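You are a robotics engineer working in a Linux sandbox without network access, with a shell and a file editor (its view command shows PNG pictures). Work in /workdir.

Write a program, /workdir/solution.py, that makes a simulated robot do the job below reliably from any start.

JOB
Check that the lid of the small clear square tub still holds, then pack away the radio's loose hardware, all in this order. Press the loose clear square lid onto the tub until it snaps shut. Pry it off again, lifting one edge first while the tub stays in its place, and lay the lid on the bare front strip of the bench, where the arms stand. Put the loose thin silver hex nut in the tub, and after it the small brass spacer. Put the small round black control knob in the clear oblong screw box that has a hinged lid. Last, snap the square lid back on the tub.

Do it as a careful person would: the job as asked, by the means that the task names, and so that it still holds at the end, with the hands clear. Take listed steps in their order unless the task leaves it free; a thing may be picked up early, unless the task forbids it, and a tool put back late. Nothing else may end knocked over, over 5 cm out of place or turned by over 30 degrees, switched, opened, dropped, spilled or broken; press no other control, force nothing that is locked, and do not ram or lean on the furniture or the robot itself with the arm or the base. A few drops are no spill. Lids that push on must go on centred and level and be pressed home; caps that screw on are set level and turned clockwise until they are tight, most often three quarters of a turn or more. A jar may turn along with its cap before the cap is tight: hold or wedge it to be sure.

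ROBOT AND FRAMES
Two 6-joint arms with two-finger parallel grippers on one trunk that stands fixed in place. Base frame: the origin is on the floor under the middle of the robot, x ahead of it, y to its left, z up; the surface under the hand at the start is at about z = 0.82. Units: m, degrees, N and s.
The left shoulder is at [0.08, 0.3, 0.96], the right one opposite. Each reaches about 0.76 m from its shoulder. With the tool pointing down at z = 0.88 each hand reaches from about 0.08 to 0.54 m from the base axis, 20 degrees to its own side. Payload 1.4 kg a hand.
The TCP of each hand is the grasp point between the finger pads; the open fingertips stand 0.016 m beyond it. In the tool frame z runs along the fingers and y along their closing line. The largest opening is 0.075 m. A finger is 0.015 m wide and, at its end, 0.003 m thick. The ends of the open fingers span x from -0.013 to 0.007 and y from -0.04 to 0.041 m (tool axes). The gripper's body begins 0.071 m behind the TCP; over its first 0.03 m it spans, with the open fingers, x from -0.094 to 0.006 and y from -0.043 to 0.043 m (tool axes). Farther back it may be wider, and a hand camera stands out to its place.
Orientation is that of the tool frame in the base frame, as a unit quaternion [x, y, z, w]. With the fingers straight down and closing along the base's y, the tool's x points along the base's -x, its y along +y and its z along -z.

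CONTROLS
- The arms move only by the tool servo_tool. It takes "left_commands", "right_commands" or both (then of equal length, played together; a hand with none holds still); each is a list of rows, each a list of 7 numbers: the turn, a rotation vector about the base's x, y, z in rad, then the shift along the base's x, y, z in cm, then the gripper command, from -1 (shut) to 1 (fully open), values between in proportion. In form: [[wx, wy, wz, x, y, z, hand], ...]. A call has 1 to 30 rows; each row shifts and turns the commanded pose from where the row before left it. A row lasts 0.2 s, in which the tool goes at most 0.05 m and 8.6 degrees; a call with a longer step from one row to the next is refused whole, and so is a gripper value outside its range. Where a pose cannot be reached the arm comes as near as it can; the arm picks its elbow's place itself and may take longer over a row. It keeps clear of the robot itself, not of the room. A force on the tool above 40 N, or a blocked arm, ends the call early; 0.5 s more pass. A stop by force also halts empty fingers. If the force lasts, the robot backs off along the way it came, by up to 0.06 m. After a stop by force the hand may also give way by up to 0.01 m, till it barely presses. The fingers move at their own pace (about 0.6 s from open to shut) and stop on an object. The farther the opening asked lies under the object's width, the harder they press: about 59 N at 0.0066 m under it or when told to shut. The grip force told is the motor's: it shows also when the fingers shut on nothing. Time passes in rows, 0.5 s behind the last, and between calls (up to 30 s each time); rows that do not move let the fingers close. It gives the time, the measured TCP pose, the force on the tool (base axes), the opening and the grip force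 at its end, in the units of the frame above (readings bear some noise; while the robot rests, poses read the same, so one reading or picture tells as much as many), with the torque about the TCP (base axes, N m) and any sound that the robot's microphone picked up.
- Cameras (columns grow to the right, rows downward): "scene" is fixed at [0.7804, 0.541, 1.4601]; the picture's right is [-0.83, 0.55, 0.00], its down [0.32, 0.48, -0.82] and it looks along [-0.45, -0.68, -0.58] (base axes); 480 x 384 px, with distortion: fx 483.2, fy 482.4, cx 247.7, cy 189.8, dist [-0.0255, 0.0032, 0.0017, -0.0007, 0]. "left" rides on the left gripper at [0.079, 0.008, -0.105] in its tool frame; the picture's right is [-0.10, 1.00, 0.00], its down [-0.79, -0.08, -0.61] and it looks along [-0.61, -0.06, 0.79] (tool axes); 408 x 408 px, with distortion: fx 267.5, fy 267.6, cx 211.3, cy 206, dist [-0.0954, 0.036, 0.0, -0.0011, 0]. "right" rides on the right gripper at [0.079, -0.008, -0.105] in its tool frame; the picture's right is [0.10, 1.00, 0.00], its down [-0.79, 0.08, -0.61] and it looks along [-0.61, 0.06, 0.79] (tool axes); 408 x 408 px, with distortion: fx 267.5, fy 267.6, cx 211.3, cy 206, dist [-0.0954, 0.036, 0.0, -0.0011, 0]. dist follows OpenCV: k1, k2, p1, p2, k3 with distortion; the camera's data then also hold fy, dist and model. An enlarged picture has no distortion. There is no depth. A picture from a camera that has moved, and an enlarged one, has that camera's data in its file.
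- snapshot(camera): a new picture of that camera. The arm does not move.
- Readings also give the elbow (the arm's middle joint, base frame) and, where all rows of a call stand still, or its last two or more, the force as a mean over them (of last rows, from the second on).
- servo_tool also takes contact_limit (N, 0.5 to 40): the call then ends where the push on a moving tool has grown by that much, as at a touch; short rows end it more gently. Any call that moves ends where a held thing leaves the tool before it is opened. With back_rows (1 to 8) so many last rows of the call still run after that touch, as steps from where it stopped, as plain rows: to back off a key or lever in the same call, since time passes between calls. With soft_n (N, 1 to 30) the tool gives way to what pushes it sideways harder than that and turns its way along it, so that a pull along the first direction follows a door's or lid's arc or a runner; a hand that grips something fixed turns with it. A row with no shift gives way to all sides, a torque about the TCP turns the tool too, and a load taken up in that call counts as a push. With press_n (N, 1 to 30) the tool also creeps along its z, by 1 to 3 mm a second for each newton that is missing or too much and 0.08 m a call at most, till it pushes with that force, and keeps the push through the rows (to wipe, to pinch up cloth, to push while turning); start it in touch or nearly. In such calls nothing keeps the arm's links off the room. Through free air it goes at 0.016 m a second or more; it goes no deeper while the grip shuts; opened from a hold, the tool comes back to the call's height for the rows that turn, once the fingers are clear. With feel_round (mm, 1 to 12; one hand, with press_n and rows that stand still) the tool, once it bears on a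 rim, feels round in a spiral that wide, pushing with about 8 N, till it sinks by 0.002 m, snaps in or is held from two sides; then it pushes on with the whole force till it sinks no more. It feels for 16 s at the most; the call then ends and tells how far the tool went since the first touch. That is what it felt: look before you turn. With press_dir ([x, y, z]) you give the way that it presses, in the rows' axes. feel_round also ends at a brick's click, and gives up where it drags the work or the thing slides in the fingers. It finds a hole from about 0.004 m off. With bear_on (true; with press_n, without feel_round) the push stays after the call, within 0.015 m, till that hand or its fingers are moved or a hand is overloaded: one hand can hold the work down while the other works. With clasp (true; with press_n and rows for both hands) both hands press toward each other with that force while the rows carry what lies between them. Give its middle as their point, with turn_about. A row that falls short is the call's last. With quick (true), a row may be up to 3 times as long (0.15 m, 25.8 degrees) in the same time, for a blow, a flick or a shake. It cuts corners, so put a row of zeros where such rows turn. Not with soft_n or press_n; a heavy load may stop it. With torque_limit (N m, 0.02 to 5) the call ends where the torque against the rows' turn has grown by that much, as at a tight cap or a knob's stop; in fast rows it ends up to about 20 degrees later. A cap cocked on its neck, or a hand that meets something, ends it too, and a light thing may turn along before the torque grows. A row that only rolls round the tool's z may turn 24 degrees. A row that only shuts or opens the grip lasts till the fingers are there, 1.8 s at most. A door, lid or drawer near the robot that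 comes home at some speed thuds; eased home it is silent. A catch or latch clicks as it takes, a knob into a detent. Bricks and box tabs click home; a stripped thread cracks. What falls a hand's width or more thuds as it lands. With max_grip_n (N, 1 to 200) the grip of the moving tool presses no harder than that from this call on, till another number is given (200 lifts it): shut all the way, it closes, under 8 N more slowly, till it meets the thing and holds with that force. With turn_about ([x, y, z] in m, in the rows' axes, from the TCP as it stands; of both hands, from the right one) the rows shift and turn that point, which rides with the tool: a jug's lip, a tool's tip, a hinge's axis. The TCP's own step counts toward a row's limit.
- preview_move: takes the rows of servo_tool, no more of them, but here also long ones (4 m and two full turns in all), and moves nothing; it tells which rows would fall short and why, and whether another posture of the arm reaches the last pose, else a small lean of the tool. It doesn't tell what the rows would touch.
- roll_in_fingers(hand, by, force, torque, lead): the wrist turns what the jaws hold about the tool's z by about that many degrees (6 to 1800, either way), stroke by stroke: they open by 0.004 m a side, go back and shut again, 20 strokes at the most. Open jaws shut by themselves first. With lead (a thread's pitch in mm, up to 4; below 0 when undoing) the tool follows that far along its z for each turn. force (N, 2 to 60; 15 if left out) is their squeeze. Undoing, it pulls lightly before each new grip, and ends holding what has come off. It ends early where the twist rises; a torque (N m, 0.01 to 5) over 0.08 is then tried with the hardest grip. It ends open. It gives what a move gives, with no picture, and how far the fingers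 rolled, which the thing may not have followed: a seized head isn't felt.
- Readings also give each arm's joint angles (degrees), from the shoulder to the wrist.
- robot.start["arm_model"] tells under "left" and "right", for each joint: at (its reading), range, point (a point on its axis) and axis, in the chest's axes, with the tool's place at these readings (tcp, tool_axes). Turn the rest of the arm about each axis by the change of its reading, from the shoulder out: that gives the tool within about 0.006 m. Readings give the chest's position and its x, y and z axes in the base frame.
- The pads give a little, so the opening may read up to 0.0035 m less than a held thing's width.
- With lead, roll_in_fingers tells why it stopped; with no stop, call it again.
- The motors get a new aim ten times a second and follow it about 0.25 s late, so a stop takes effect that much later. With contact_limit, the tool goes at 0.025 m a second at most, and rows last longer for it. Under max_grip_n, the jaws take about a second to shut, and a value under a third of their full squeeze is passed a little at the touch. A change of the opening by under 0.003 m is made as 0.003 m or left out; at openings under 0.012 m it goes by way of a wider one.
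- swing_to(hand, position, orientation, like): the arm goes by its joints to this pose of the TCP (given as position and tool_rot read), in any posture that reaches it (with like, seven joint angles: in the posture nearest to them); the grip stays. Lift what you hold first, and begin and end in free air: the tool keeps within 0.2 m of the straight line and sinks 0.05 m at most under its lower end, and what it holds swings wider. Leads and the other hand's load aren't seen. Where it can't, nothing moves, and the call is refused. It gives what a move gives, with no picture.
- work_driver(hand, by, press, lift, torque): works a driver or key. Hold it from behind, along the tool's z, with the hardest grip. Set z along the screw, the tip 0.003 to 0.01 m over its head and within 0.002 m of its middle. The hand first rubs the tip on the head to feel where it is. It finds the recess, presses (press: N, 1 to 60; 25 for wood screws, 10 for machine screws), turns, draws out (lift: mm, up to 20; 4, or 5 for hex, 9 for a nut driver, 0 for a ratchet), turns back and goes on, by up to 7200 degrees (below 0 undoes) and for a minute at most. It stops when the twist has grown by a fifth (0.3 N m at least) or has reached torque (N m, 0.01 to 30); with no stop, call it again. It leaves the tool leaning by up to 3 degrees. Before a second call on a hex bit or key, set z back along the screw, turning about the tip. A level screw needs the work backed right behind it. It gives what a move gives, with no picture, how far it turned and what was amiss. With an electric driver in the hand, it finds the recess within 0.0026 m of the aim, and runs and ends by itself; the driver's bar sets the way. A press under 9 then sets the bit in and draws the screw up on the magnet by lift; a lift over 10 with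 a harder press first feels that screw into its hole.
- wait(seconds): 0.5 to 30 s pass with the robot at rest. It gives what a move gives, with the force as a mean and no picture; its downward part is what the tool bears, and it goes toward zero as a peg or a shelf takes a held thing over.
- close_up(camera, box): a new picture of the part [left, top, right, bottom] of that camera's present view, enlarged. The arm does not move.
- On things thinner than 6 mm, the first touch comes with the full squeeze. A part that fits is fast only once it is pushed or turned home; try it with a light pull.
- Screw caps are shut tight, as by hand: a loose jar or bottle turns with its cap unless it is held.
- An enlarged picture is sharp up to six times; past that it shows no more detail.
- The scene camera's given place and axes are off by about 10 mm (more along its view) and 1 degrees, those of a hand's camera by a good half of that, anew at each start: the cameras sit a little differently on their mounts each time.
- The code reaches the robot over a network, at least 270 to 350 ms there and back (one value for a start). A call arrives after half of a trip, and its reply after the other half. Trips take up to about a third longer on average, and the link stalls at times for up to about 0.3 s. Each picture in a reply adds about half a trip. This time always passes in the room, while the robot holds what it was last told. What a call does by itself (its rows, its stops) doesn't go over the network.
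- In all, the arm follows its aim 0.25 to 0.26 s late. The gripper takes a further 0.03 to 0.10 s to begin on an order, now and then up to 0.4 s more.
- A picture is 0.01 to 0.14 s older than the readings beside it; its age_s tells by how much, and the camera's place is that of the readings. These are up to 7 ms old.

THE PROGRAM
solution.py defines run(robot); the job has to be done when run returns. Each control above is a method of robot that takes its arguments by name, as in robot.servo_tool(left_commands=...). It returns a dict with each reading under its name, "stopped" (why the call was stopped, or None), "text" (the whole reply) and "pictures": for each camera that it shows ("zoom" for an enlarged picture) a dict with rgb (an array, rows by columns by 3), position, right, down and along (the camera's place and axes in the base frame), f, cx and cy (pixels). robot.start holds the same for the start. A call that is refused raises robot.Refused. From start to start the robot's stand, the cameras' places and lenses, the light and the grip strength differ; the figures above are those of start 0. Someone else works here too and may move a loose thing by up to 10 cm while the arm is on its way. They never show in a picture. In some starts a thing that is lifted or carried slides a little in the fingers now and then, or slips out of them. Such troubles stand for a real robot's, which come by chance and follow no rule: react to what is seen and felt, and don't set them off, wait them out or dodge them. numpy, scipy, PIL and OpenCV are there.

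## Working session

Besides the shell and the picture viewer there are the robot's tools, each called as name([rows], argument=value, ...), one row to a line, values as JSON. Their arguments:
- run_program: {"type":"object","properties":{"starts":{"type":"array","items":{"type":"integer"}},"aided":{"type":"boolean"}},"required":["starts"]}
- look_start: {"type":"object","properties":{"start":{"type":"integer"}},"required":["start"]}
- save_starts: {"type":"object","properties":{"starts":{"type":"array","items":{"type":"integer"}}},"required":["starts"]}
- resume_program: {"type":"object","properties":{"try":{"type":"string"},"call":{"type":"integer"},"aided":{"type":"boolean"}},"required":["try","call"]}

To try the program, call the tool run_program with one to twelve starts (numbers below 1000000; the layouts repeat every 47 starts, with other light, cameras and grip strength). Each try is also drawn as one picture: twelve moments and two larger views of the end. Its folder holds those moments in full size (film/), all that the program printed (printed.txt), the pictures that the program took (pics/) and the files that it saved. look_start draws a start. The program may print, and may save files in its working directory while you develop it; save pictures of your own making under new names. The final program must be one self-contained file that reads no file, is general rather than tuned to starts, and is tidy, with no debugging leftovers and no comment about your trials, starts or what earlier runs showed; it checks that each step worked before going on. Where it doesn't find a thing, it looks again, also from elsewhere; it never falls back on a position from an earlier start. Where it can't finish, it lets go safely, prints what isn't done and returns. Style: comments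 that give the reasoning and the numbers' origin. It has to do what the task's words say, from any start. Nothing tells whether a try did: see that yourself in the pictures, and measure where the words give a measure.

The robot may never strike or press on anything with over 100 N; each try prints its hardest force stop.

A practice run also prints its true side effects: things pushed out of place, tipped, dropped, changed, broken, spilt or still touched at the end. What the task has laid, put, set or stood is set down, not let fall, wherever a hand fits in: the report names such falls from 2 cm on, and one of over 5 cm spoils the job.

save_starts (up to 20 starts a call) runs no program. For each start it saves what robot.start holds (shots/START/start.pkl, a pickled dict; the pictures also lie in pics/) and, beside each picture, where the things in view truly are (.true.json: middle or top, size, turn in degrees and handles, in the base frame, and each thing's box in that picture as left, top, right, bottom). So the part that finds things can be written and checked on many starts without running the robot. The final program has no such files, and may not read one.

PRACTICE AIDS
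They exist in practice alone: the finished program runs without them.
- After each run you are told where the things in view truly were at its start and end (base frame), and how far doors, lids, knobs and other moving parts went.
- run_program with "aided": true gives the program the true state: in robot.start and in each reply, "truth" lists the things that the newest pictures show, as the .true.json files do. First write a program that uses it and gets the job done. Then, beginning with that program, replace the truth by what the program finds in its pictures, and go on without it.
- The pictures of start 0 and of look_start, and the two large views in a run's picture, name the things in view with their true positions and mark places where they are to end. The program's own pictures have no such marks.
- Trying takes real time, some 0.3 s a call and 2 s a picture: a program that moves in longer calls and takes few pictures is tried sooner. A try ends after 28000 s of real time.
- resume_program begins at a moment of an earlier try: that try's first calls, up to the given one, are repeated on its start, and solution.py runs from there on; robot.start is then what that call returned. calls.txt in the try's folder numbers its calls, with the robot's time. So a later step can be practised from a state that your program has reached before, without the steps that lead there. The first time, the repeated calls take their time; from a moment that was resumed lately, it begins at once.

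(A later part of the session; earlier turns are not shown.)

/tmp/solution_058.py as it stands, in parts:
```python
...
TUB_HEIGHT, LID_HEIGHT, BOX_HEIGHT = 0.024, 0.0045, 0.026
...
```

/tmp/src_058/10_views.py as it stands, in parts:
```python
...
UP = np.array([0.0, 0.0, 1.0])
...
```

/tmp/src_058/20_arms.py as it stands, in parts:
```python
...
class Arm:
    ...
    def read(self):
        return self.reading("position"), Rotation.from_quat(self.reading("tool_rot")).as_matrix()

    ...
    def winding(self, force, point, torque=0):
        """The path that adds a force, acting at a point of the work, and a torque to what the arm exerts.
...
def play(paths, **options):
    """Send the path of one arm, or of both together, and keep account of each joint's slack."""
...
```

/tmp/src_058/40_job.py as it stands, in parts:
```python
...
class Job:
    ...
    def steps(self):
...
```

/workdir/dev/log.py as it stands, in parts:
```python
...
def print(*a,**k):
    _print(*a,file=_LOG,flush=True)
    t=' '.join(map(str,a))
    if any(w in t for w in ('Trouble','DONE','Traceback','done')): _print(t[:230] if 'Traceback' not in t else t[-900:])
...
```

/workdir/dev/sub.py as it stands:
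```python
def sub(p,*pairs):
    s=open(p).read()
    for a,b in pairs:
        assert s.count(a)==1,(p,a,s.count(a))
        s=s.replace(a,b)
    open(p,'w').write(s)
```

```bash
cd /workdir && ./mk.sh final && cmp solution.py /tmp/solution_058.py && echo same && wc -l solution.py && grep -n "def pry" -A95 src/40_job.py
```

```text
same
1714 solution.py
23:def pry_grips(shut, along, edge):
24-    """The poses of the hand that lifts the lid's edge towards `edge`, and of the one that holds the tub.
25-
26-    They come from the two ends of `along`, leaning 45 degrees, which leaves 9 mm between their
27-    bodies. The lifter's tips end 2 mm under the lid's skirt. The lid overhangs the tub, so the holder
28-    is rolled by 14 degrees: one pad takes the wall low down under the edge that is to rise, the
29-    other the opposite side at the lid's height, 8 mm from its tip."""
30-    corner = np.array([TIP_HALF, 0, TIP])
31-    lifter = tool_axes(heading(-along), 45)
32-    holder = turn(np.cross(UP, edge) * np.radians(14)) @ tool_axes(heading(along), 45)
33-    low, high = edge * 0.03 + UP * 0.0025, -edge * 0.0315 + UP * 0.0245
34-    middle = low - holder[:, 1] * ((low - high) @ holder[:, 1]) / 2
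35-    return ((shut.foot + along * 0.021 + UP * 0.0185 - lifter @ corner, lifter),
36-            (shut.foot - along * 0.016 + middle - holder @ corner, holder))
37-
38-
39-class Load:
40-    """A thing in a hand: where its foot is and how it is turned, in tool axes."""
41-
42-    def __init__(self, thing, arm, foot, axes):
43-        p, R = arm.pose()
44-        self.thing, self.foot, self.axes = thing, R.T @ (foot - p), R.T @ axes
45-
46-    def pose_for(self, foot, yaw):
47-        """The tool's pose that has the thing level at this place."""
48-        R = about("z", yaw) @ self.axes.T
49-        return foot - R @ self.foot, R
50-
51-    def points(self):
52-        """Points on its underside, in tool axes."""
53-        shares = np.array(list(product((-0.5, 0, 0.5), (-0.5, 0, 0.5), [0])))
54-        return self.foot + shares * self.thing.size @ self.axes.T
55-
56-
57-class Job:
58-    """The steps of the job, with what is known of the bench and the things on it."""
59-
60-    def __init__(self, link):
61-        self.link, self.bench = link, BenchMap()
62-        self.arms = [Arm(name, link, self.bench) for name in ("left", "right")]
63-        self.parked = {arm: False for arm in self.arms}
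64-        self.tub = Thing("tub", (0.06, 0.06, TUB_HEIGHT), TUB_HEIGHT, TUB_RIM.find, 0.55)
65-        self.shut = Thing("shut tub", (0.063, 0.063, SHUT_HEIGHT), SHUT_HEIGHT, find_lid, 0.65)
66-        self.lid = LooseLid(self.tub)
67-        # The nut sits steadily with two corners to the pads. Taken otherwise, it turns so and may tip.
68-        self.nut = Thing("nut", (0.016, 0.016, 0.002), 0.002, find_nut, 0.55,
69-                         [(a, 0.014) for a in range(30, 360, 60)])
70-        self.spacer = Thing("spacer", (0.02, 0.006, 0.006), 0.003, find_spacer, 0.76,
71-                            [(a, 0.02 if a % 180 else 0.006) for a in range(0, 360, 90)])
72-        self.knob = Thing("knob", (0.017, 0.017, 0.014), 0.007, find_knob, 0.78,
73-                          [(a, 0.017) for a in range(0, 360, 20)])
74-        self.box = Thing("screw box", (0.081, 0.057, BOX_HEIGHT), BOX_HEIGHT, BOX_RIM.find, 0.4)
75-        self.loose = [self.tub, self.lid, self.nut, self.spacer, self.knob]
76-        self.clutter = self.scene = self.behind = self.front = None
77-        self.taken = []                              # places on the tub's floor, in its own axes
78-        self.misses = 0                              # presses in a row that have not snapped the lid on
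79-
80-    @property
81-    def snapped(self):
82-        """The lid is heard to snap as it goes home, and to pop as it comes off."""
83-        return self.link.heard.rfind("snap") > self.link.heard.rfind("pop")
84-
85-    # ---- looking
86-
87-    def survey(self):
88-        """Map the bench, learn how the arms' readings err, and find everything."""
89-        shots = []
90-        for arm in self.arms:
91-            arm.grip(OPEN)
92-            for number, pose in enumerate(lookouts(arm)):
93-                self.go(arm, arm.reach(*pose))
94-                if number == 0:
95-                    arm.calibrate_camera()
96-                shots.append((arm, pose, arm.snapshot(), arm.joints(), *arm.read()))
97-            self.park(arm)
98-        views = [shot[2] for shot in shots]
99-        self.bench.build(views)
100-        shots = [shot for shot in shots if any(frame.view is shot[2] for frame in self.bench.frames)]
101-        views = [shot[2] for shot in shots]
102-        self.learn_from(shots)
103-        self.mend_scale(shots)
104-        self.learn_from(shots)
105-        self.park(*self.arms)
106-        self.locate_scene_camera()
107-        for thing in self.loose:
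108-            if not thing.accept(max((thing.spot(view) for view in views), key=lambda seen: seen.score)):
109-                self.find(thing)
110-        self.behind = [self.scene_view([0.7, y, BENCH]) for y in (0, -0.18, 0.18)]
111-        if not self.box.accept(max((self.box.spot(view) for view in self.behind), key=lambda seen: seen.score)):
112-            self.find(self.box)
113-        for arm, _, view, *_ in shots:
114-            black_out_hand(view, arm)
115-        self.clutter = Clutter(views, self.behind, self.scene, self.loose)
116-        self.front = np.percentile(self.bench.shared[:, 0], 0.5)
117-
118-    def mend_scale(self, shots):
--
488:    def pry_axes(self, yaw, side):
489-        along, edge, _ = about("z", nearest_angle(self.shut.seen.yaw, yaw, 90)).T
490-        return along, edge * side
491-
492-    def swung(self, p, R, edge, degrees, rise):
493-        """The lifter's pose with the lid swung up about its far edge, and risen along its own normal."""
494-        hinge, spin = self.shut.foot + UP * TUB_HEIGHT - edge * 0.03, turn(np.cross(edge, UP) * np.radians(degrees))
495-        return hinge + spin @ (p - hinge + UP * rise), spin @ R
496-
497-    def swing_angle(self, lifter, p, R, edge):
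498-        """How far the lid can be swung up: 18 degrees, or less where the arm's reach ends before."""
499-        return next((degrees for degrees in (18, 14, 10, 6, 3)
500-                     if lifter.room(*self.swung(p, R, edge, degrees, 0.028)) > 10), 0)
501-
502-    def take_hold(self, lifter, holder, yaw, side):
503-        """Close one hand on the lid and the other on the tub."""
504-        poses = []
505-        for number, arm in enumerate((lifter, holder)):
506-            # Leaning as for its grip, a hand's camera would look along the bench, not at it.
507-            p, R = pry_grips(self.shut, *self.pry_axes(yaw, side))[number]
508-            ahead = np.cross(R[:, 1], UP)
509-            self.travel(arm, arm.reach_towards(p + UP * 0.055 - ahead * 0.005, tool_axes(heading(ahead), 25)),
510-                        alone=arm is lifter)
511-            there = self.still_there(arm, self.shut)
512-            self.tub.seen = Seen(self.shut.foot + UP * TUB_HEIGHT, self.shut.seen.yaw)
513-            if not there:
514-                raise Failed("the tub has been moved")
515-            # Each hand goes by its own sight of the lid, and waits where the other has room to look.
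516-            p, R = pry_grips(self.shut, *self.pry_axes(yaw, side))[number]
517-            poses.append((p, R))
518-            arm.drive(arm.reach_towards(p + UP * 0.05 - ahead * (0.06 if arm is lifter else 0.03), R))
519-            arm.look()
520-        for arm, (p, R) in zip((lifter, holder), poses):
521-            arm.move(p - R[:, 2] * 0.025, R)
522-            arm.move(p, R, pace=0.008)
523-            arm.settle(p, R, flat=0.001, high=0.001, degrees=1)
524-        # The lifter shuts first: the holder's slanted grip would tip a tub that stands free.
525-        lifter.grip(0.0, max_grip_n=200)
526-        holder.grip(0.0, max_grip_n=35)
527-        if min(lifter.gap(), holder.gap()) < 0.055:
528-            raise Failed("the fingers have not caught the tub")
529-
530:    def pry(self):
531-        """One hand holds the tub while the other rolls the lid up about one edge. Returns the latter."""
532-        lifter, holder, yaw, side = self.plan_pry()
533-        self.take_hold(lifter, holder, yaw, side)
534-        load = Load(self.lid, lifter, self.shut.foot + UP * (SHUT_HEIGHT - LID_HEIGHT), self.shut.seen.axes())
535-        edge = self.pry_axes(yaw, side)[1]
536-        rim, axis = self.shut.foot + UP * TUB_HEIGHT + edge * 0.03, np.cross(edge, UP)
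537-        # Equal and opposite twists leave the tub where it is. The lid lets go at about 1.2 N m;
538-        # if it has not at 1.4, its edge is pulled as well.
539-        for step in range(10):
540-            pull, twist = (UP * 3, axis * 0.05) if step > 6 else (UP * 0, axis * 0.2)
541-            with suppress(Failed):                   # the robot may end the call, as blocked, just as the lid pops
542-                play({holder: holder.winding(-pull, rim, -twist), lifter: lifter.winding(pull, rim, twist)})
543-            if not self.snapped:
544-                break
545-            if min(lifter.gap(), holder.gap()) < 0.057:
546-                raise Failed("the fingers have slid off the tub")
547-        else:
548-            raise Failed("the lid does not come off")
549-        lifter.load = load
550-        # While both unwind, the lid swings up about the edge that is still on the rim.
551-        p, R = lifter.pose()
552-        angle = self.swing_angle(lifter, p, R, edge)
553-        swing = [lifter.reach(*self.swung(p, R, edge, angle * share, 0.003 * share)) - lifter.joints()
554-                 for share in ramp(1, 6)]
555-        play({holder: holder.unwinding(), lifter: lifter.unwinding() + swing})
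556-        # The holder's upper pad leans over that edge, so it leaves first. Then the lid rises along
557-        # its own normal, which takes its skirt and the finger beside it away from the wall.
558-        holder.grip(OPEN)
559-        here, axes = holder.pose()
560-        holder.move(here - axes[:, 2] * 0.04, axes, pace=0.01)
561-        lifter.move(*self.swung(p, R, edge, angle, 0.028), pace=0.007)
562-        return lifter
563-
564-    def pack(self, part):
565-        """Put a small part on the tub's floor."""
566-        # One that has slipped out of the fingers near the tub may be in it already.
567-        nearer = self.arms[0] if self.tub.foot[1] > 0 else self.arms[1]
568-        if self.tub.distance(part.foot) > 0.02 or not self.seen_in_tub(nearer, part, 20):
569-            arm = self.pick(part, (10, 0, 20, 30, 40), lambda arm, lean: self.way_into_tub(arm, lean)[0])
570-            lean, opening = lean_of(arm.pose()[1]), max(arm.gap() + 0.007, 0.013)
571-            R = self.over_tub(arm, lean)
572-            p = self.place_in_tub(R, opening)
573-            arm.move(p + UP * 0.03, R)
574-            arm.settle(p + UP * 0.03, R, flat=0.002, high=0.004, degrees=2)
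575-            arm.move(p, R, pace=0.006, once=True)
576-            arm.settle(p, R, flat=0.003, high=0.002, degrees=2, tries=3)
577-            self.check_load(arm)
578-            self.release(arm, opening)
579-            arm.move(p + UP * HOVER, R, pace=0.01)
580-            if not self.seen_in_tub(arm, part, lean):
581-                raise Failed(f"the {part.name} has not landed in the tub")
582-        self.taken.append(((part.foot - self.tub.foot) @ self.tub.seen.axes())[:2])
583-        self.loose.remove(part)
584-
585-    def knob_in_box(self):
586-        """Look whether the knob lies in the screw box; if not, find it."""
587-        self.park(*self.arms)
588-        place = self.box.foot + UP * 0.009
589-        before = min(self.behind, key=lambda view: np.linalg.norm(view.ground() - place))
590-        seen = find_newcomer(before, self.scene_view(place, 0.07), place, 0.05)
591-        if not (self.box.holds(seen.centre) and self.knob.accept(seen)):
592-            try:
593-                self.find(self.knob)
594-            except Lost:
595-                # Only the scene camera sees into the box, and glare on the open lid can blind it.
596-                if not self.box.holds(self.knob.foot):
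597-                    raise
598-                print("The knob cannot be made out in the screw box, but was let go there and shows nowhere else.")
599-        return self.box.holds(self.knob.foot)
600-
601-    def over_box(self, arm):
602-        """Bring the knob over the screw box. Returns the posture for letting it go, and its fall from there."""
603-        for _ in range(TRIES):
604-            goal, fall = plan_drop(arm, arm.load.foot + arm.load.axes[:, 2] * 0.007, self.box, self.clutter)
605-            if fall > LONGEST_FALL:
606-                raise Failed("the screw box is out of reach")
607-            # A long move may end 3 mm too far out, where the robot's own solver goes astray. So the
608-            # elbow stays bent till the hand is 0.11 m over its goal.
609-            above, before = goal - SHOULDER * np.radians(9) + BEND * np.radians(16), self.box.foot
610-            self.travel(arm, above)
611-            self.find(self.box)
612-            if np.linalg.norm(self.box.foot - before) < 0.005:
613-                if self.parked[arm]:                 # it had hidden the box from the scene camera
614-                    self.travel(arm, above)
615-                return goal, fall
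616-        raise Failed("the screw box does not stay in its place")
617-
618-    def lower_knob(self, arm, goal, fall):
619-        """Reach down past the radio and let go. Whatever happens, leave by the same arc: it alone is clear."""
620-        try:
621-            arm.drive(goal - SHOULDER * np.radians(7) + BEND * np.radians(5), pace=0.008, once=True)
622-            arm.drive(goal - SHOULDER * np.radians(2), pace=0.008, once=True)
623-            arm.sink(goal)
624-            self.check_load(arm)
625-            if arm.pose()[0][2] - arm.pose_at(goal)[0][2] + fall > LONGEST_FALL:
```

```bash
cd /workdir && grep -n "def winding" -B2 -A40 src/20_arms.py; grep -n "^def play" -A60 src/20_arms.py; cat dev/pryprobe.py; cat dev/sub.py
```

```text
226-        return sign * np.clip(share * DEAD_BAND - sign * self.slack, 0, 3 * DEAD_BAND)
227-
228:    def winding(self, force, point, torque=0):
229-        """The path that adds a force, acting at a point of the work, and a torque to what the arm exerts.
230-
231-        The joints are springs. A command straight into the work would push mostly sideways and bend
232-        the soft wrist, so each joint is wound up by just the torque that is needed of it."""
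233-        jacobian = self.chain.forward(self.joints())[2]
234-        wind = np.r_[force, np.cross(point - self.pose()[0], force) + torque] @ jacobian / STIFFNESS
235-        wind += np.clip(self.take_up(wind, 0.6), -np.abs(wind), np.abs(wind))
236-        self.wound += wind
237-        return ramp(wind, 3)
238-
239-    def unwinding(self):
240-        """The path that takes all pushes back."""
241-        wound, self.wound = self.wound, np.zeros(6)
242-        return ramp(-wound, 6)
243-
244-    def drive(self, goal, pace=0.02, once=False):
245-        """Take all joints evenly to a posture; over 5 cm, the tool's way is straight to 1 mm.
246-
247-        A move that ends 5 mm off is made once more, unless it is held up from below or `once` is set,
248-        as for one that may end in touch."""
249-        for _ in range(2):
250-            start = self.joints()
251-            ahead = goal - start
252-            tenths = np.array(self.rows(ramp(ahead, 10)))
253-            count = 10 * max(np.linalg.norm(tenths[:, :3], axis=1).max() / 4,
254-                             np.linalg.norm(tenths[:, 3:6], axis=1).max() / 100) / pace
255-            play({self: np.linspace(0, ahead, int(count) + 2) + self.take_up(ahead, 1.0)})
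256-            if once:
257-                return
258-            # The slack is only reckoned, never read. A joint that has slid freely trails its command
259-            # by about the dead band, which keeps the reckoning from drifting.
260-            slid = np.sign(ahead) * (self.joints() - start) > np.radians(0.5)
261-            self.slack = np.clip(self.slack, -2 * DEAD_BAND, 2 * DEAD_BAND)
262-            self.slack += slid * (np.sign(ahead) * DEAD_BAND - self.slack) / 2
263-            left = self.chain.forward(goal)[0] - self.read()[0]
264-            if np.linalg.norm(left) < max(0.005, -1.4 * left[2]):
265-                return
266-
267-    def reach(self, p, R):
268-        goal = self.posture(p, R)
333:def play(paths, **options):
334-    """Send the path of one arm, or of both together, and keep account of each joint's slack."""
335-    commands = {arm: arm.joints() + arm.slack + path[-1] for arm, path in paths.items()}
336-    rows = {f"{arm.name}_commands": arm.rows(path) for arm, path in paths.items()}
337-    link, count = next((arm.link, len(path)) for arm, path in paths.items())
338-    for first in range(0, count, 30):
339-        stopped = link.call("servo_tool", **{key: rows[key][first:first + 30] for key in rows}, **options)["stopped"]
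340-        if stopped:                                  # the command is then set to the reading
341-            for arm in paths:
342-                arm.slack, arm.wound = np.zeros(6), np.zeros(6)
343-            raise Failed(stopped)
344-    for arm, command in commands.items():
345-        arm.slack = command - arm.joints()
346-
347-
348-def zoom(link, camera, view, centre, radius):
349-    """An enlarged picture of the ball about `centre`, posed as `view`, the camera's present one."""
350-    height, width = view.gray.shape
351-    u, v = view.project(centre)
352-    half = np.clip(view.K[0, 0] * radius / ((centre - view.t) @ view.R[:, 2]), height / 12, height / 2 - 1)
353-    wide = half * width / height
354-    u, v = np.clip(u, wide, width - 1 - wide), np.clip(v, half, height - 1 - half)
355-    box = [int(u - wide), int(v - half), int(u + wide), int(v + half)]
356-    return View(link.call("close_up", camera=camera, box=box)["pictures"]["zoom"], (view.R, view.t), centre)
import pickle
np.set_printoptions(precision=1, suppress=True, linewidth=200)
def setup(robot,start):
    link=Link(robot); link.readings={**pickle.load(open(f'/workdir/shots/{start}/start.pkl','rb')),**{k:v for k,v in robot.start.items() if k!='pictures'}}
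    L,R=[Arm(n,link,None) for n in('left','right')]
    for a in (L,R): a.opening=0
    return link,L,R
def step(link,L,R,rim,pull,twist,tag='',rows=None):
    paths={R:R.winding(-pull,rim,-twist),L:L.winding(pull,rim,twist)}
    if rows: paths={a:ramp(p[-1],rows) for a,p in paths.items()}
    cmd={a:a.joints()+a.slack+p[-1] for a,p in paths.items()}; st=''
    try: play(paths)
    except Failed as e: st=str(e)[:45]
    s=''
    for a in (L,R):
        p,Rm,_=a.chain.forward(cmd[a]); p0,R0=a.read()
        s+=f" |{a.name[0]} lag {np.linalg.norm(p-p0)*1e3:.0f}mm {np.degrees(np.linalg.norm(turn_between(R0,Rm))):.1f}d q{np.degrees(cmd[a]-a.joints())} T{a.reading('wrist_torque')[1]:.2f} Fz{a.reading('wrist_force')[2]:.0f} g{a.gap()*1e3:.1f}"
    print(tag,s,st,'POP' if 'pop' in link.heard else '')
    return st or 'pop' in link.heard
def sub(p,*pairs):
    s=open(p).read()
    for a,b in pairs:
        assert s.count(a)==1,(p,a,s.count(a))
        s=s.replace(a,b)
    open(p,'w').write(s)
```

```bash
cd /workdir && sed -n 626,800p src/40_job.py
```

```text
                raise Failed("the hand does not get low enough over the screw box")
            self.release(arm, 0.027)
        finally:
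            arm.drive(arm.joints() - SHOULDER * np.radians(9) + BEND * np.radians(6), pace=0.01, once=True)

    def pack_knob(self):
        """Put the knob in the screw box, from as low as the hand can get."""
        knob, box = self.knob, self.box
        if box.distance(knob.foot) > 0.03 or not self.knob_in_box():
            # Held by its upper part, it stands out beyond the tips, which adds to the reach.
            # If only the wrong hand reaches the knob, it lays it on the front strip for the other one.
            falls = {arm: plan_drop(arm, np.array([0.002, 0, 0.013]), box, self.clutter)[1] for arm in self.arms}
            arm = self.pick(knob, (25, 15, 35, 45), lambda arm, lean: -20 * min(falls[arm], 0.2), above=0.004)
            self.lower_knob(arm, *self.over_box(arm))
            if not self.knob_in_box():
                raise Failed("the knob has not landed in the screw box")
        self.loose.remove(knob)

    def steps(self):
        return [("look over the bench", self.survey),
                ("snap the lid on the tub", self.close_tub),
                ("pry the lid off and lay it on the front strip", self.open_tub),
                ("put the nut in the tub", lambda: self.pack(self.nut)),
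                ("put the spacer in the tub", lambda: self.pack(self.spacer)),
                ("put the knob in the screw box", self.pack_knob),
                ("snap the lid back on the tub", self.close_tub)]

    def attempt(self, name, step):
        """Do a step, beginning anew after each mishap. Tells whether it got done."""
        for _ in range(TRIES):
            try:
                step()
                return True
            except self.link.troubles as trouble:
                print(f"Trouble while trying to {name}: {trouble}.")
                self.come_to_rest()
        return False

    def come_to_rest(self):
        for _ in range(2):                           # a thing may slip while it is being laid down
            try:
                return self.let_go()
            except self.link.troubles as trouble:
                print(f"Trouble while letting go: {trouble}.")


def run(robot):
    job = Job(Link(robot))
    steps = job.steps()
    while steps and job.attempt(*steps[0]):
        steps.pop(0)
    job.come_to_rest()
    print("Not done: " + "; ".join(name for name, _ in steps) + "." if steps else "All done.")
```

```bash
cd /workdir && ls runs | tail -40; ls runs/$(ls runs | grep ^058 | head -1); grep -n -i "pop" runs/058_*/calls.txt | head -20; head -c 1500 runs/$(ls runs | grep ^058 | head -1)/calls.txt
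```

```text
049_start845678
049_start856789
049_start867890
050_start700003
050_start700005
050_start700006
050_start867890
051_start910001
051_start910002
051_start910003
051_start910004
051_start910005
051_start910006
051_start910007
051_start910008
051_start910009
051_start910010
051_start910011
051_start910012
058_start426
058_start431
058_start44
058_start47
058_start470
058_start475
058_start485
058_start494
058_start506
058_start507
058_start513
058_start910010
059_start507
060_start507
061_start507
062_start507
063_start507
064_start507
065_start507
066_start507
067_start507
calls.txt
film
film.png
pics
printed.txt
solution.py
1 1.1 s servo_tool
2 2.7 s servo_tool
3 3.0 s snapshot
4 3.5 s close_up
5 4.1 s snapshot
6 5.8 s servo_tool
7 6.2 s snapshot
8 8.8 s servo_tool
9 9.1 s snapshot
10 11.1 s servo_tool
11 11.4 s snapshot
12 13.2 s servo_tool
13 13.5 s snapshot
14 15.9 s servo_tool
15 16.3 s snapshot
16 18.9 s servo_tool
17 20.1 s servo_tool
18 21.7 s servo_tool
19 22.0 s snapshot
20 22.5 s close_up
21 23.1 s snapshot
22 24.8 s servo_tool
23 25.2 s snapshot
24 27.8 s servo_tool
25 28.1 s snapshot
26 30.1 s servo_tool
27 30.4 s snapshot
28 32.2 s servo_tool
29 32.5 s snapshot
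30 34.9 s servo_tool
31 35.2 s snapshot
32 37.9 s servo_tool
33 58.3 s servo_tool
34 58.6 s snapshot
35 59.6 s close_up
36 63.5 s servo_tool
37 63.8 s snapshot
38 64.3 s close_up
39 88.0 s close_up
40 88.4 s close_up
41 88.9 s close_up
42 99.1 s servo_tool
43 104.3 s servo_tool
44 104.7 s snapshot
45 105.5 s close_up
46 106.9 s servo_tool
47 108.2 s servo_tool
48 109.4 s servo_tool
49 110.6 s servo_tool
50 112.5 s servo_tool
51 114.3 s servo_tool
52 116.1 s servo_tool
53 117.8 s servo_tool
54 119.8 s servo_tool
55 120.1 s snapshot
56 120.9 s close_up
57 122.6 s servo_tool
58 122.9 s snapshot
59 123.7 s close_up
60 127.6 s servo_tool
61 128.6 s servo_tool
62 129.7 s servo_tool
63 130.7 s servo_tool
64 131.7 s servo_tool
65 132.7 s servo_tool
66 133.8 s servo_tool
67 135.0 s servo_tool
68 136.0 s servo_tool
69 137.0 s servo_tool
70 138.4 s servo_tool
71 139.9 s servo_tool
72 141.3 s servo_tool
73 142.7 s servo_tool
74 144.7 s s
```

```bash
cd /workdir && cat dev/log.py; ls runs/*/log.txt | tail -30; f=$(ls runs/*/log.txt | tail -1); grep -n -i -B14 -A4 "pop" $f | cut -c1-260 | head -50
```

```text
# ================= dev harness
import pickle, time, traceback, os
np.set_printoptions(precision=1, suppress=True, linewidth=200)
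_print=print; _LOG=open('log.txt','w')
def print(*a,**k):
    _print(*a,file=_LOG,flush=True)
    t=' '.join(map(str,a))
    if any(w in t for w in ('Trouble','DONE','Traceback','done')): _print(t[:230] if 'Traceback' not in t else t[-900:])
REC=[]; TRUTH={}; T0=time.time(); LINK=[None]
NAMES={'tub':'clear nut tub','shut tub':'clear tub lid','lid':'clear tub lid','nut':'thin hex nut','spacer':'brass spacer','knob':'spare control knob','screw box':'clear screw box'}
def now(): l=LINK[0]; return f"#{l.count} {l.readings['time_s']:.0f}s"
def rec(tag,view,**k):
    REC.append(dict(tag=f"{LINK[0].count}{tag}",rgb=view.rgb.astype(np.uint8),K=view.K,dist=view.dist,R=view.R.copy(),t=view.t.copy(),told=view.told,truth=dict(TRUTH),**k))
def tr(name):
    t=TRUTH.get(NAMES[name]); return f"[true {np.array(t['centre'])*1e3} y{t.get('yaw')} t{t.get('tilt')} z{t.get('foot_top_z')}]" if t else ''
_call=Link.call
def call(s,name,**k):
    r=_call(s,name,**k); s.count=getattr(s,'count',0)+1
    for t in r.get('truth') or []: TRUTH[t['name']]=t
    if r.get('heard'): print('  ',now(),'HEARD',r['heard'])
    if r.get('stopped'): print('  ',now(),'STOPPED',r['stopped'])
    for line in r.get('text','').split('\n'):
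        if any(w in line.lower() for w in ('short','reach','slid','left the')): print('   text:',line[:200])
    return r
Link.call=call; Link.count=0
def wrap(cls,name,before=None,after=None):
    f=getattr(cls,name) if cls else globals()[name]
    def g(*a,**k):
        if before: before(*a,**k)
        r=f(*a,**k)
        if after: after(r,*a,**k)
        return r
    g.__name__=name
    if cls: setattr(cls,name,g)
    else: globals()[name]=g
def rel(a,p,R):
    m=-a.miss(p,R); return f"{m[:3]*1e3} {np.degrees(m[3:])}"
def pose(a):
    p,R=a.pose(); return f"{a.name[0]} {p*1e3} h{heading(np.cross(R[:,1],UP)):.0f} l{np.degrees(np.arccos(-R[2,2])):.0f} tip{(p[2]+min((R@[s*TIP_HALF,0,TIP])[2] for s in(-1,1))-BENCH)*1e3:.1f}"
def a_look(v,a): rec('look'+a.name[0],v); (not v.located) and print('  ',now(),'NOT LOCATED',pose(a))
wrap(Arm,'look',after=a_look)
wrap(None,'zoom',after=lambda v,link,cam,*a:rec('zoom'+cam[0],v))
wrap(Arm,'snapshot')
wrap(Thing,'accept',after=lambda ok,t,s:print('  ',now(),'see',t.name,'ok' if ok else 'NO',f"{s.score:.2f} {s.centre*1e3} y{s.yaw:.1f} rise{s.rise[2]*1e3:.1f}",tr(t.name)))
wrap(Arm,'settle',after=lambda ok,a,p,R,**k:print('  ',now(),'settle',a.name[0],bool(ok),rel(a,p,R)))
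wrap(Arm,'grip',after=lambda r,a,o,**k:o<.07 and print('  ',now(),f'grip {o*1e3:.0f} gap {a.gap()*1e3:.1f}',pose(a),'F',a.reading('wrist_force')))
def peek(*names):
    if TRUTH and JOB[0].scene: JOB[0].scene_view(JOB[0].tub.foot,.08); return ' '.join(tr(n) for n in names)
    return ''
wrap(Job,'travel',after=lambda r,j,a,q,**k:k.get('alone',True) and print('  ',now(),'at',pose(a),'miss',rel(a,*a.pose_at(q))))
wrap(Job,'choose_grip',after=lambda r,j,t,*a:print('  ',now(),'grip plan',t.name,r[0].name,r[1:]))
wrap(Job,'find',before=lambda j,t:print('  ',now(),'FIND',t.name))
wrap(Job,'measure_lid',before=lambda j,a:setattr(a,'_l',a.load),after=lambda r,j,a:print('  ',now(),'lid in hand moved' if r else 'LID FIT FAILED',(a.load.foot-a._l.foot)*1e3,np.degrees(turn_between(a._l.axes,a.load.axes)),'est',(a.pose()[0]+a.pose()[1]@a.load.foot)*1e3,tr('lid')))
wrap(BenchMap,'rescale',before=lambda b,f,p:print('   rescale %.4f'%f,len(b.frames)))
wrap(None,'plan_drop',after=lambda r,a,k,*x:print('  ',now(),'drop plan',a.name,k*1e3,r[0] is not None and ('fall %.0f'%(r[1]*1e3),(a.pose_at(r[0])[0]+a.pose_at(r[0])[1]@k)*1e3,np.degrees(r[0]))))
def b_release(j,a,o):
    if a.load and TRUTH and PEEK:
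        p,R=a.pose(); c=p+R@(a.load.foot+a.load.axes[:,2]*a.load.thing.size[2]/2); j.scene_view(c,.08); print('  ',now(),'release',a.load.thing.name,'est',c*1e3,tr(a.load.thing.name))
wrap(Job,'release',before=b_release)
class _P(pickle.Pickler):
    def persistent_id(s,o):
        if o is s.robot: return 'robot'
        if isinstance(o,dict) and 'pictures' in o: return 'readings'
        n=getattr(o,'__name__',None)
        if callable(o) and n and globals().get(n) is o and getattr(o,'__module__','')==Link.__module__: return 'c:'+n
class _U(pickle.Unpickler):
    def persistent_load(s,k): return s.robot if k=='robot' else s.robot.start if k=='readings' else globals()[k[2:]]
View.__getstate__=lambda s:{k:(np.zeros(v.shape,np.uint8) if k=='gray' else v) for k,v in s.__dict__.items() if k!='rgb'}
JOB=[None]; SKIP=(); HEARD=''; PEEK=True; RESUME=None; STOP=99
def run(robot):
    first=0
    if RESUME:
        u=_U(open(RESUME,'rb')); u.robot=robot; job,first=u.load(); [setattr(a,'slack',np.clip(a.slack,-2*DEAD_BAND,2*DEAD_BAND)) for a in job.arms]; job.link.heard+=HEARD; TRUTH.update({t['name']:t for t in robot.start.get('truth') or []})
    else: job=Job(Link(robot))
    LINK[0]=job.link; JOB[0]=job; left=[]
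    try:
        steps=job.steps()
        for i in range(first,min(STOP,len(steps))):
            if i in SKIP: continue
            print(now(),'=== STEP',i,steps[i][0],'real %.0f'%(time.time()-T0))
            if i:
                with open(f's{i}.ck','wb') as f: p=_P(f,4); p.robot=robot; p.dump((job,i))
            if not job.attempt(*steps[i]): left=steps[i:]; break
            if i==0: print('   front',job.front)
        job.come_to_rest()
        print(now(),'NOT DONE' if left else 'ALL DONE','real %.0f'%(time.time()-T0))
    except Exception: print(traceback.format_exc())
    finally:
        for r in REC: r['rgb']=cv2.imencode('.png',r['rgb'])[1]
        pickle.dump(dict(rec=REC,fr=FR),open('rec.pkl','wb'))
MOVES=False; FR=[]
def b_play(m,**k):
    for a in m: a._w=getattr(a,'_w0',np.zeros(6))
def a_play(r,m,**k):
    if any(a.wound.any() or a._w.any() for a in m):
        print('  ',now(),'push',' | '.join(f"{pose(a)} F{a.reading('wrist_force')} T{a.reading('wrist_torque')*10} g{a.gap()*1e3:.1f}" for a in m), peek('tub','lid') if PEEK and not any(a.wound.any() for a in m) else '')
    for a in m: a._w0=a.wound.copy()
wrap(None,'play',before=b_play,after=a_play)
def b_move(a,q,**k): a._m=(a.pose()[0],LINK[0].count)
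def a_move(r,a,q,**k):
    p,R=a.pose_at(q); m=-a.miss(p,R)[:3]*1e3; n=LINK[0].count-a._m[1]
    if MOVES or (n>1 or np.abs(m).max()>5) and not k.get('once'): print('  ',now(),'move',a.name[0],n,(p-a._m[0])*1e3,'miss',m,'F',a.reading('wrist_force'),*(('q',np.degrees(a.joints()),'told',a.reading('joint angles')) if MOVES>1 else ()))
wrap(Arm,'drive',before=b_move,after=a_move)
wrap(Arm,'sink',after=lambda r,a,q:print('  ',now(),'sink',rel(a,*a.pose_at(q)),'q',np.degrees(a.joints()),'slack',np.degrees(a.slack)))
wrap(Job,'seen_in_tub',after=lambda r,j,a,p,l:print('  ',now(),'in tub',p.name,r,f"{p.seen.score:.2f}",p.foot*1e3,tr(p.name)))
wrap(Job,'swing_angle',after=lambda r,j,a,*k:a.load and print('  ',now(),'swing',r))
runs/035_start19/log.txt
runs/036_start13/log.txt
runs/036_start20/log.txt
runs/036_start21/log.txt
runs/036_start22/log.txt
runs/036_start23/log.txt
runs/036_start29/log.txt
runs/037_start25/log.txt
runs/037_start26/log.txt
runs/037_start27/log.txt
runs/037_start28/log.txt
runs/038_start25/log.txt
runs/038_start26/log.txt
runs/038_start27/log.txt
runs/038_start28/log.txt
runs/039_start26/log.txt
runs/039_start28/log.txt
runs/039_start32/log.txt
runs/039_start34/log.txt
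runs/045_start577215/log.txt
runs/046_start577215/log.txt
runs/048_start13/log.txt
runs/048_start23/log.txt
runs/048_start315/log.txt
runs/048_start577215/log.txt
runs/050_start700003/log.txt
runs/050_start700005/log.txt
runs/050_start700006/log.txt
runs/050_start867890/log.txt
runs/059_start507/log.txt
25-   #68 126s push r [463.2 -42.7 855.5] h-0 l24 tip18.4 F[-2.4 -2.1  8.3] T[-0.9  1.1 -0.1] g62.1 
26-   #69 127s HEARD snap
27-   #69 127s push r [462.  -43.8 853.2] h-0 l23 tip16.2 F[-3.7 -3.7 13.6] T[ 1.9 -1.   0. ] g62.1 
28-   #70 129s push r [460.7 -43.9 852. ] h-0 l23 tip14.9 F[-2.7 -2.6 14.2] T[ 0.8 -0.6 -0.7] g62.1 
29-   #71 131s push r [463.7 -42.4 856. ] h-1 l24 tip18.9 F[-3.7 -3.3 -0.4] T[0.3 0.3 0.7] g62.1 [true [467. -42. 832.] y-91.0 t0 z[0.82, 0.844]] [true [467. -42. 843.] y-91.0 t0 z[0.84, 0.845]]
30-   #73 131s release lid est [466.8 -42.5 841.4] [true [467. -42. 843.] y-91.0 t0 z[0.84, 0.846]]
31-   #77 135s see shut tub ok 0.87 [467.2 -42.9 845.2] y-0.5 rise-0.6 [true [467. -42. 843.] y-91.0 t0 z[0.841, 0.845]]
32-#77 135s === STEP 2 pry the lid off and lay it on the front strip real 245
33-   #79 145s at l [469.4 -10.4 911.6] h-91 l25 tip74.6 miss [ 1.9 -0.5  2.6] [-0.2 -0.5 -0.3]
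34-   #81 145s see shut tub ok 0.92 [467.8 -42.5 845.2] y-0.5 rise0.0 [true [467. -42. 843.] y-91.0 t0 z[0.841, 0.845]]
35-   #86 153s see shut tub ok 0.92 [467.3 -43.6 845.2] y-0.6 rise-0.4 [true [467. -42. 843.] y-91.0 t0 z[0.841, 0.845]]
36-   #90 161s settle l True [ 0.2 -0.9 -0.2] [ 0.  -0.1 -0.3]
37-   #92 164s settle r True [-0.1 -1.  -0.6] [0.1 0.2 0. ]
38-   #93 166s grip 0 gap 62.1 l [468.6 -15.5 853.7] h-90 l45 tip18.1 F [-2.7  1.7  1.4]
39:   #94 168s HEARD pop
40-   #94 168s grip 0 gap 61.6 r [468.2 -66.5 844.3] h89 l47 tip9.3 F [ 5.6 -0.1  3.7]
41-   #95 169s push r [467.7 -66.6 844.2] h89 l47 tip9.2 F[-2.  -0.9  1.6] T[-0.4 -1.4  0.4] g61.6 | l [470.2 -15.2 854. ] h-91 l45 tip18.4 F[-5.1  2.5  0.5] T[-0.3  1.4 -0.7] g62.1 
42-   #95 169s swing 18
43-   #96 172s push r [469.1 -66.3 844.7] h90 l47 tip9.6 F[-3.5 -1.3  2.1] T[-0.3 -1.9  0. ] g61.3 | l [465.2 -13.7 858.9] h-89 l47 tip23.9 F[ 4.7 -0.2  0. ] T[-0.2  3.1  0.8] g62.1 [true [469. -40. 832.] y-92.0 t1 z[0.82, 0.845]] [true [470. -40. 849.] y-90.0
```

```bash
cd /workdir && python3 - <<'E'
import glob,re,collections
c=collections.Counter()
for f in sorted(glob.glob('runs/0[345]*/log.txt')):
    L=open(f).read().split('\n'); n=0; out=[]
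    for l in L:
        if 'push' in l and '|' in l: n+=1
        if 'swing' in l: out.append(n); n=-1
        if 'Trouble' in l and 'pry' in l: out.append(f'F{n}'); n=0
    if out: print(f.split('/')[1],out,end='; ')
E
```

```text
033_start10 [8]; 033_start13 [6]; 033_start15 [8]; 033_start17 [8]; 033_start18 [7]; 033_start19 [8]; 036_start13 [7]; 036_start20 [8]; 036_start21 [7]; 036_start22 [7]; 036_start23 [5]; 036_start29 [8]; 037_start26 [7, 'F0', 'F0', 'F0', 'F0']; 037_start27 [7, 'F0', 'F0', 'F0', 'F0']; 037_start28 [8]; 038_start25 [8]; 038_start26 [7, 'F0']; 038_start27 [7, 'F0', 'F0', 'F0']; 039_start26 [8]; 039_start28 [6]; 039_start32 [7, 'F0']; 039_start34 [7, 'F0']; 045_start577215 [8, 'F0', 'F0', 'F0', 'F0']; 048_start13 [7]; 048_start23 [7]; 048_start315 [7]; 048_start577215 [8]; 059_start507 [1]; 
```

```bash
cd /workdir && python3 - <<'E'
import sys; sys.path.insert(0,'dev')
from sub import sub
sub('src/40_job.py',("""        # Equal and opposite twists leave the tub where it is. The lid lets go at about 1.2 N m;
        # if it has not at 1.4, its edge is pulled as well.
        for step in range(10):
            pull, twist = (UP * 3, axis * 0.05) if step > 6 else (UP * 0, axis * 0.2)
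            with suppress(Failed):                   # the robot may end the call, as blocked, just as the lid pops
                play({holder: holder.winding(-pull, rim, -twist), lifter: lifter.winding(pull, rim, twist)})
""","""        # Equal and opposite twists leave the tub where it is. The lid lets go at 1 to 1.4 N m, some
        # eight steps. A stop as blocked drops the twist, so there are steps enough to wind it up twice.
        for _ in range(20):
            with suppress(Failed):
                play({holder: holder.winding(np.zeros(3), rim, -0.2 * axis),
                      lifter: lifter.winding(np.zeros(3), rim, 0.2 * axis)})
"""))
E
grep -n "winding(" src/*.py
```

```text
src/20_arms.py:228:    def winding(self, force, point, torque=0):
src/20_arms.py:239:    def unwinding(self):
src/40_job.py:328:                play({arm: arm.unwinding()})
src/40_job.py:460:                play({arm: arm.winding(-UP * 4, self.tub.foot + UP * TUB_HEIGHT)})
src/40_job.py:463:        play({arm: arm.unwinding()})
src/40_job.py:541:                play({holder: holder.winding(np.zeros(3), rim, -0.2 * axis),
src/40_job.py:542:                      lifter: lifter.winding(np.zeros(3), rim, 0.2 * axis)})
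src/40_job.py:555:        play({holder: holder.unwinding(), lifter: lifter.unwinding() + swing})
```

```bash
cd /workdir && python3 - <<'E'
import sys; sys.path.insert(0,'dev')
from sub import sub
sub('src/40_job.py',("""                play({holder: holder.winding(np.zeros(3), rim, -0.2 * axis),
                      lifter: lifter.winding(np.zeros(3), rim, 0.2 * axis)})
""","""                play({holder: holder.winding(torque=-twist), lifter: lifter.winding(torque=twist)})
"""),("""        rim, axis = self.shut.foot + UP * TUB_HEIGHT + edge * 0.03, np.cross(edge, UP)
""","""        twist = np.cross(edge, UP) * 0.2
"""))
sub('src/20_arms.py',("def winding(self, force, point, torque=0):","def winding(self, force=(0, 0, 0), point=(0, 0, 0), torque=0):"))
E
./mk.sh final && diff solution.py /tmp/solution_058.py; python3 -m pyflakes solution.py 2>/dev/null; python3 -c "
import numpy as np
force=(0,0,0);point=(0,0,0);print(np.r_[force, np.cross(point-np.ones(3),force)+np.array([0,.2,0])])"
```

```text
458c458
<     def winding(self, force=(0, 0, 0), point=(0, 0, 0), torque=0):
---
>     def winding(self, force, point, torque=0):
1572,1577c1572,1578
<         twist = np.cross(edge, UP) * 0.2
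<         # Equal and opposite twists leave the tub where it is. The lid lets go at 1 to 1.4 N m, some
<         # eight steps. A stop as blocked drops the twist, so there are steps enough to wind it up twice.
<         for _ in range(20):
<             with suppress(Failed):
<                 play({holder: holder.winding(torque=-twist), lifter: lifter.winding(torque=twist)})
---
>         rim, axis = self.shut.foot + UP * TUB_HEIGHT + edge * 0.03, np.cross(edge, UP)
>         # Equal and opposite twists leave the tub where it is. The lid lets go at about 1.2 N m;
>         # if it has not at 1.4, its edge is pulled as well.
>         for step in range(10):
>             pull, twist = (UP * 3, axis * 0.05) if step > 6 else (UP * 0, axis * 0.2)
>             with suppress(Failed):                   # the robot may end the call, as blocked, just as the lid pops
>                 play({holder: holder.winding(-pull, rim, -twist), lifter: lifter.winding(pull, rim, twist)})
[0.  0.  0.  0.  0.2 0. ]
```

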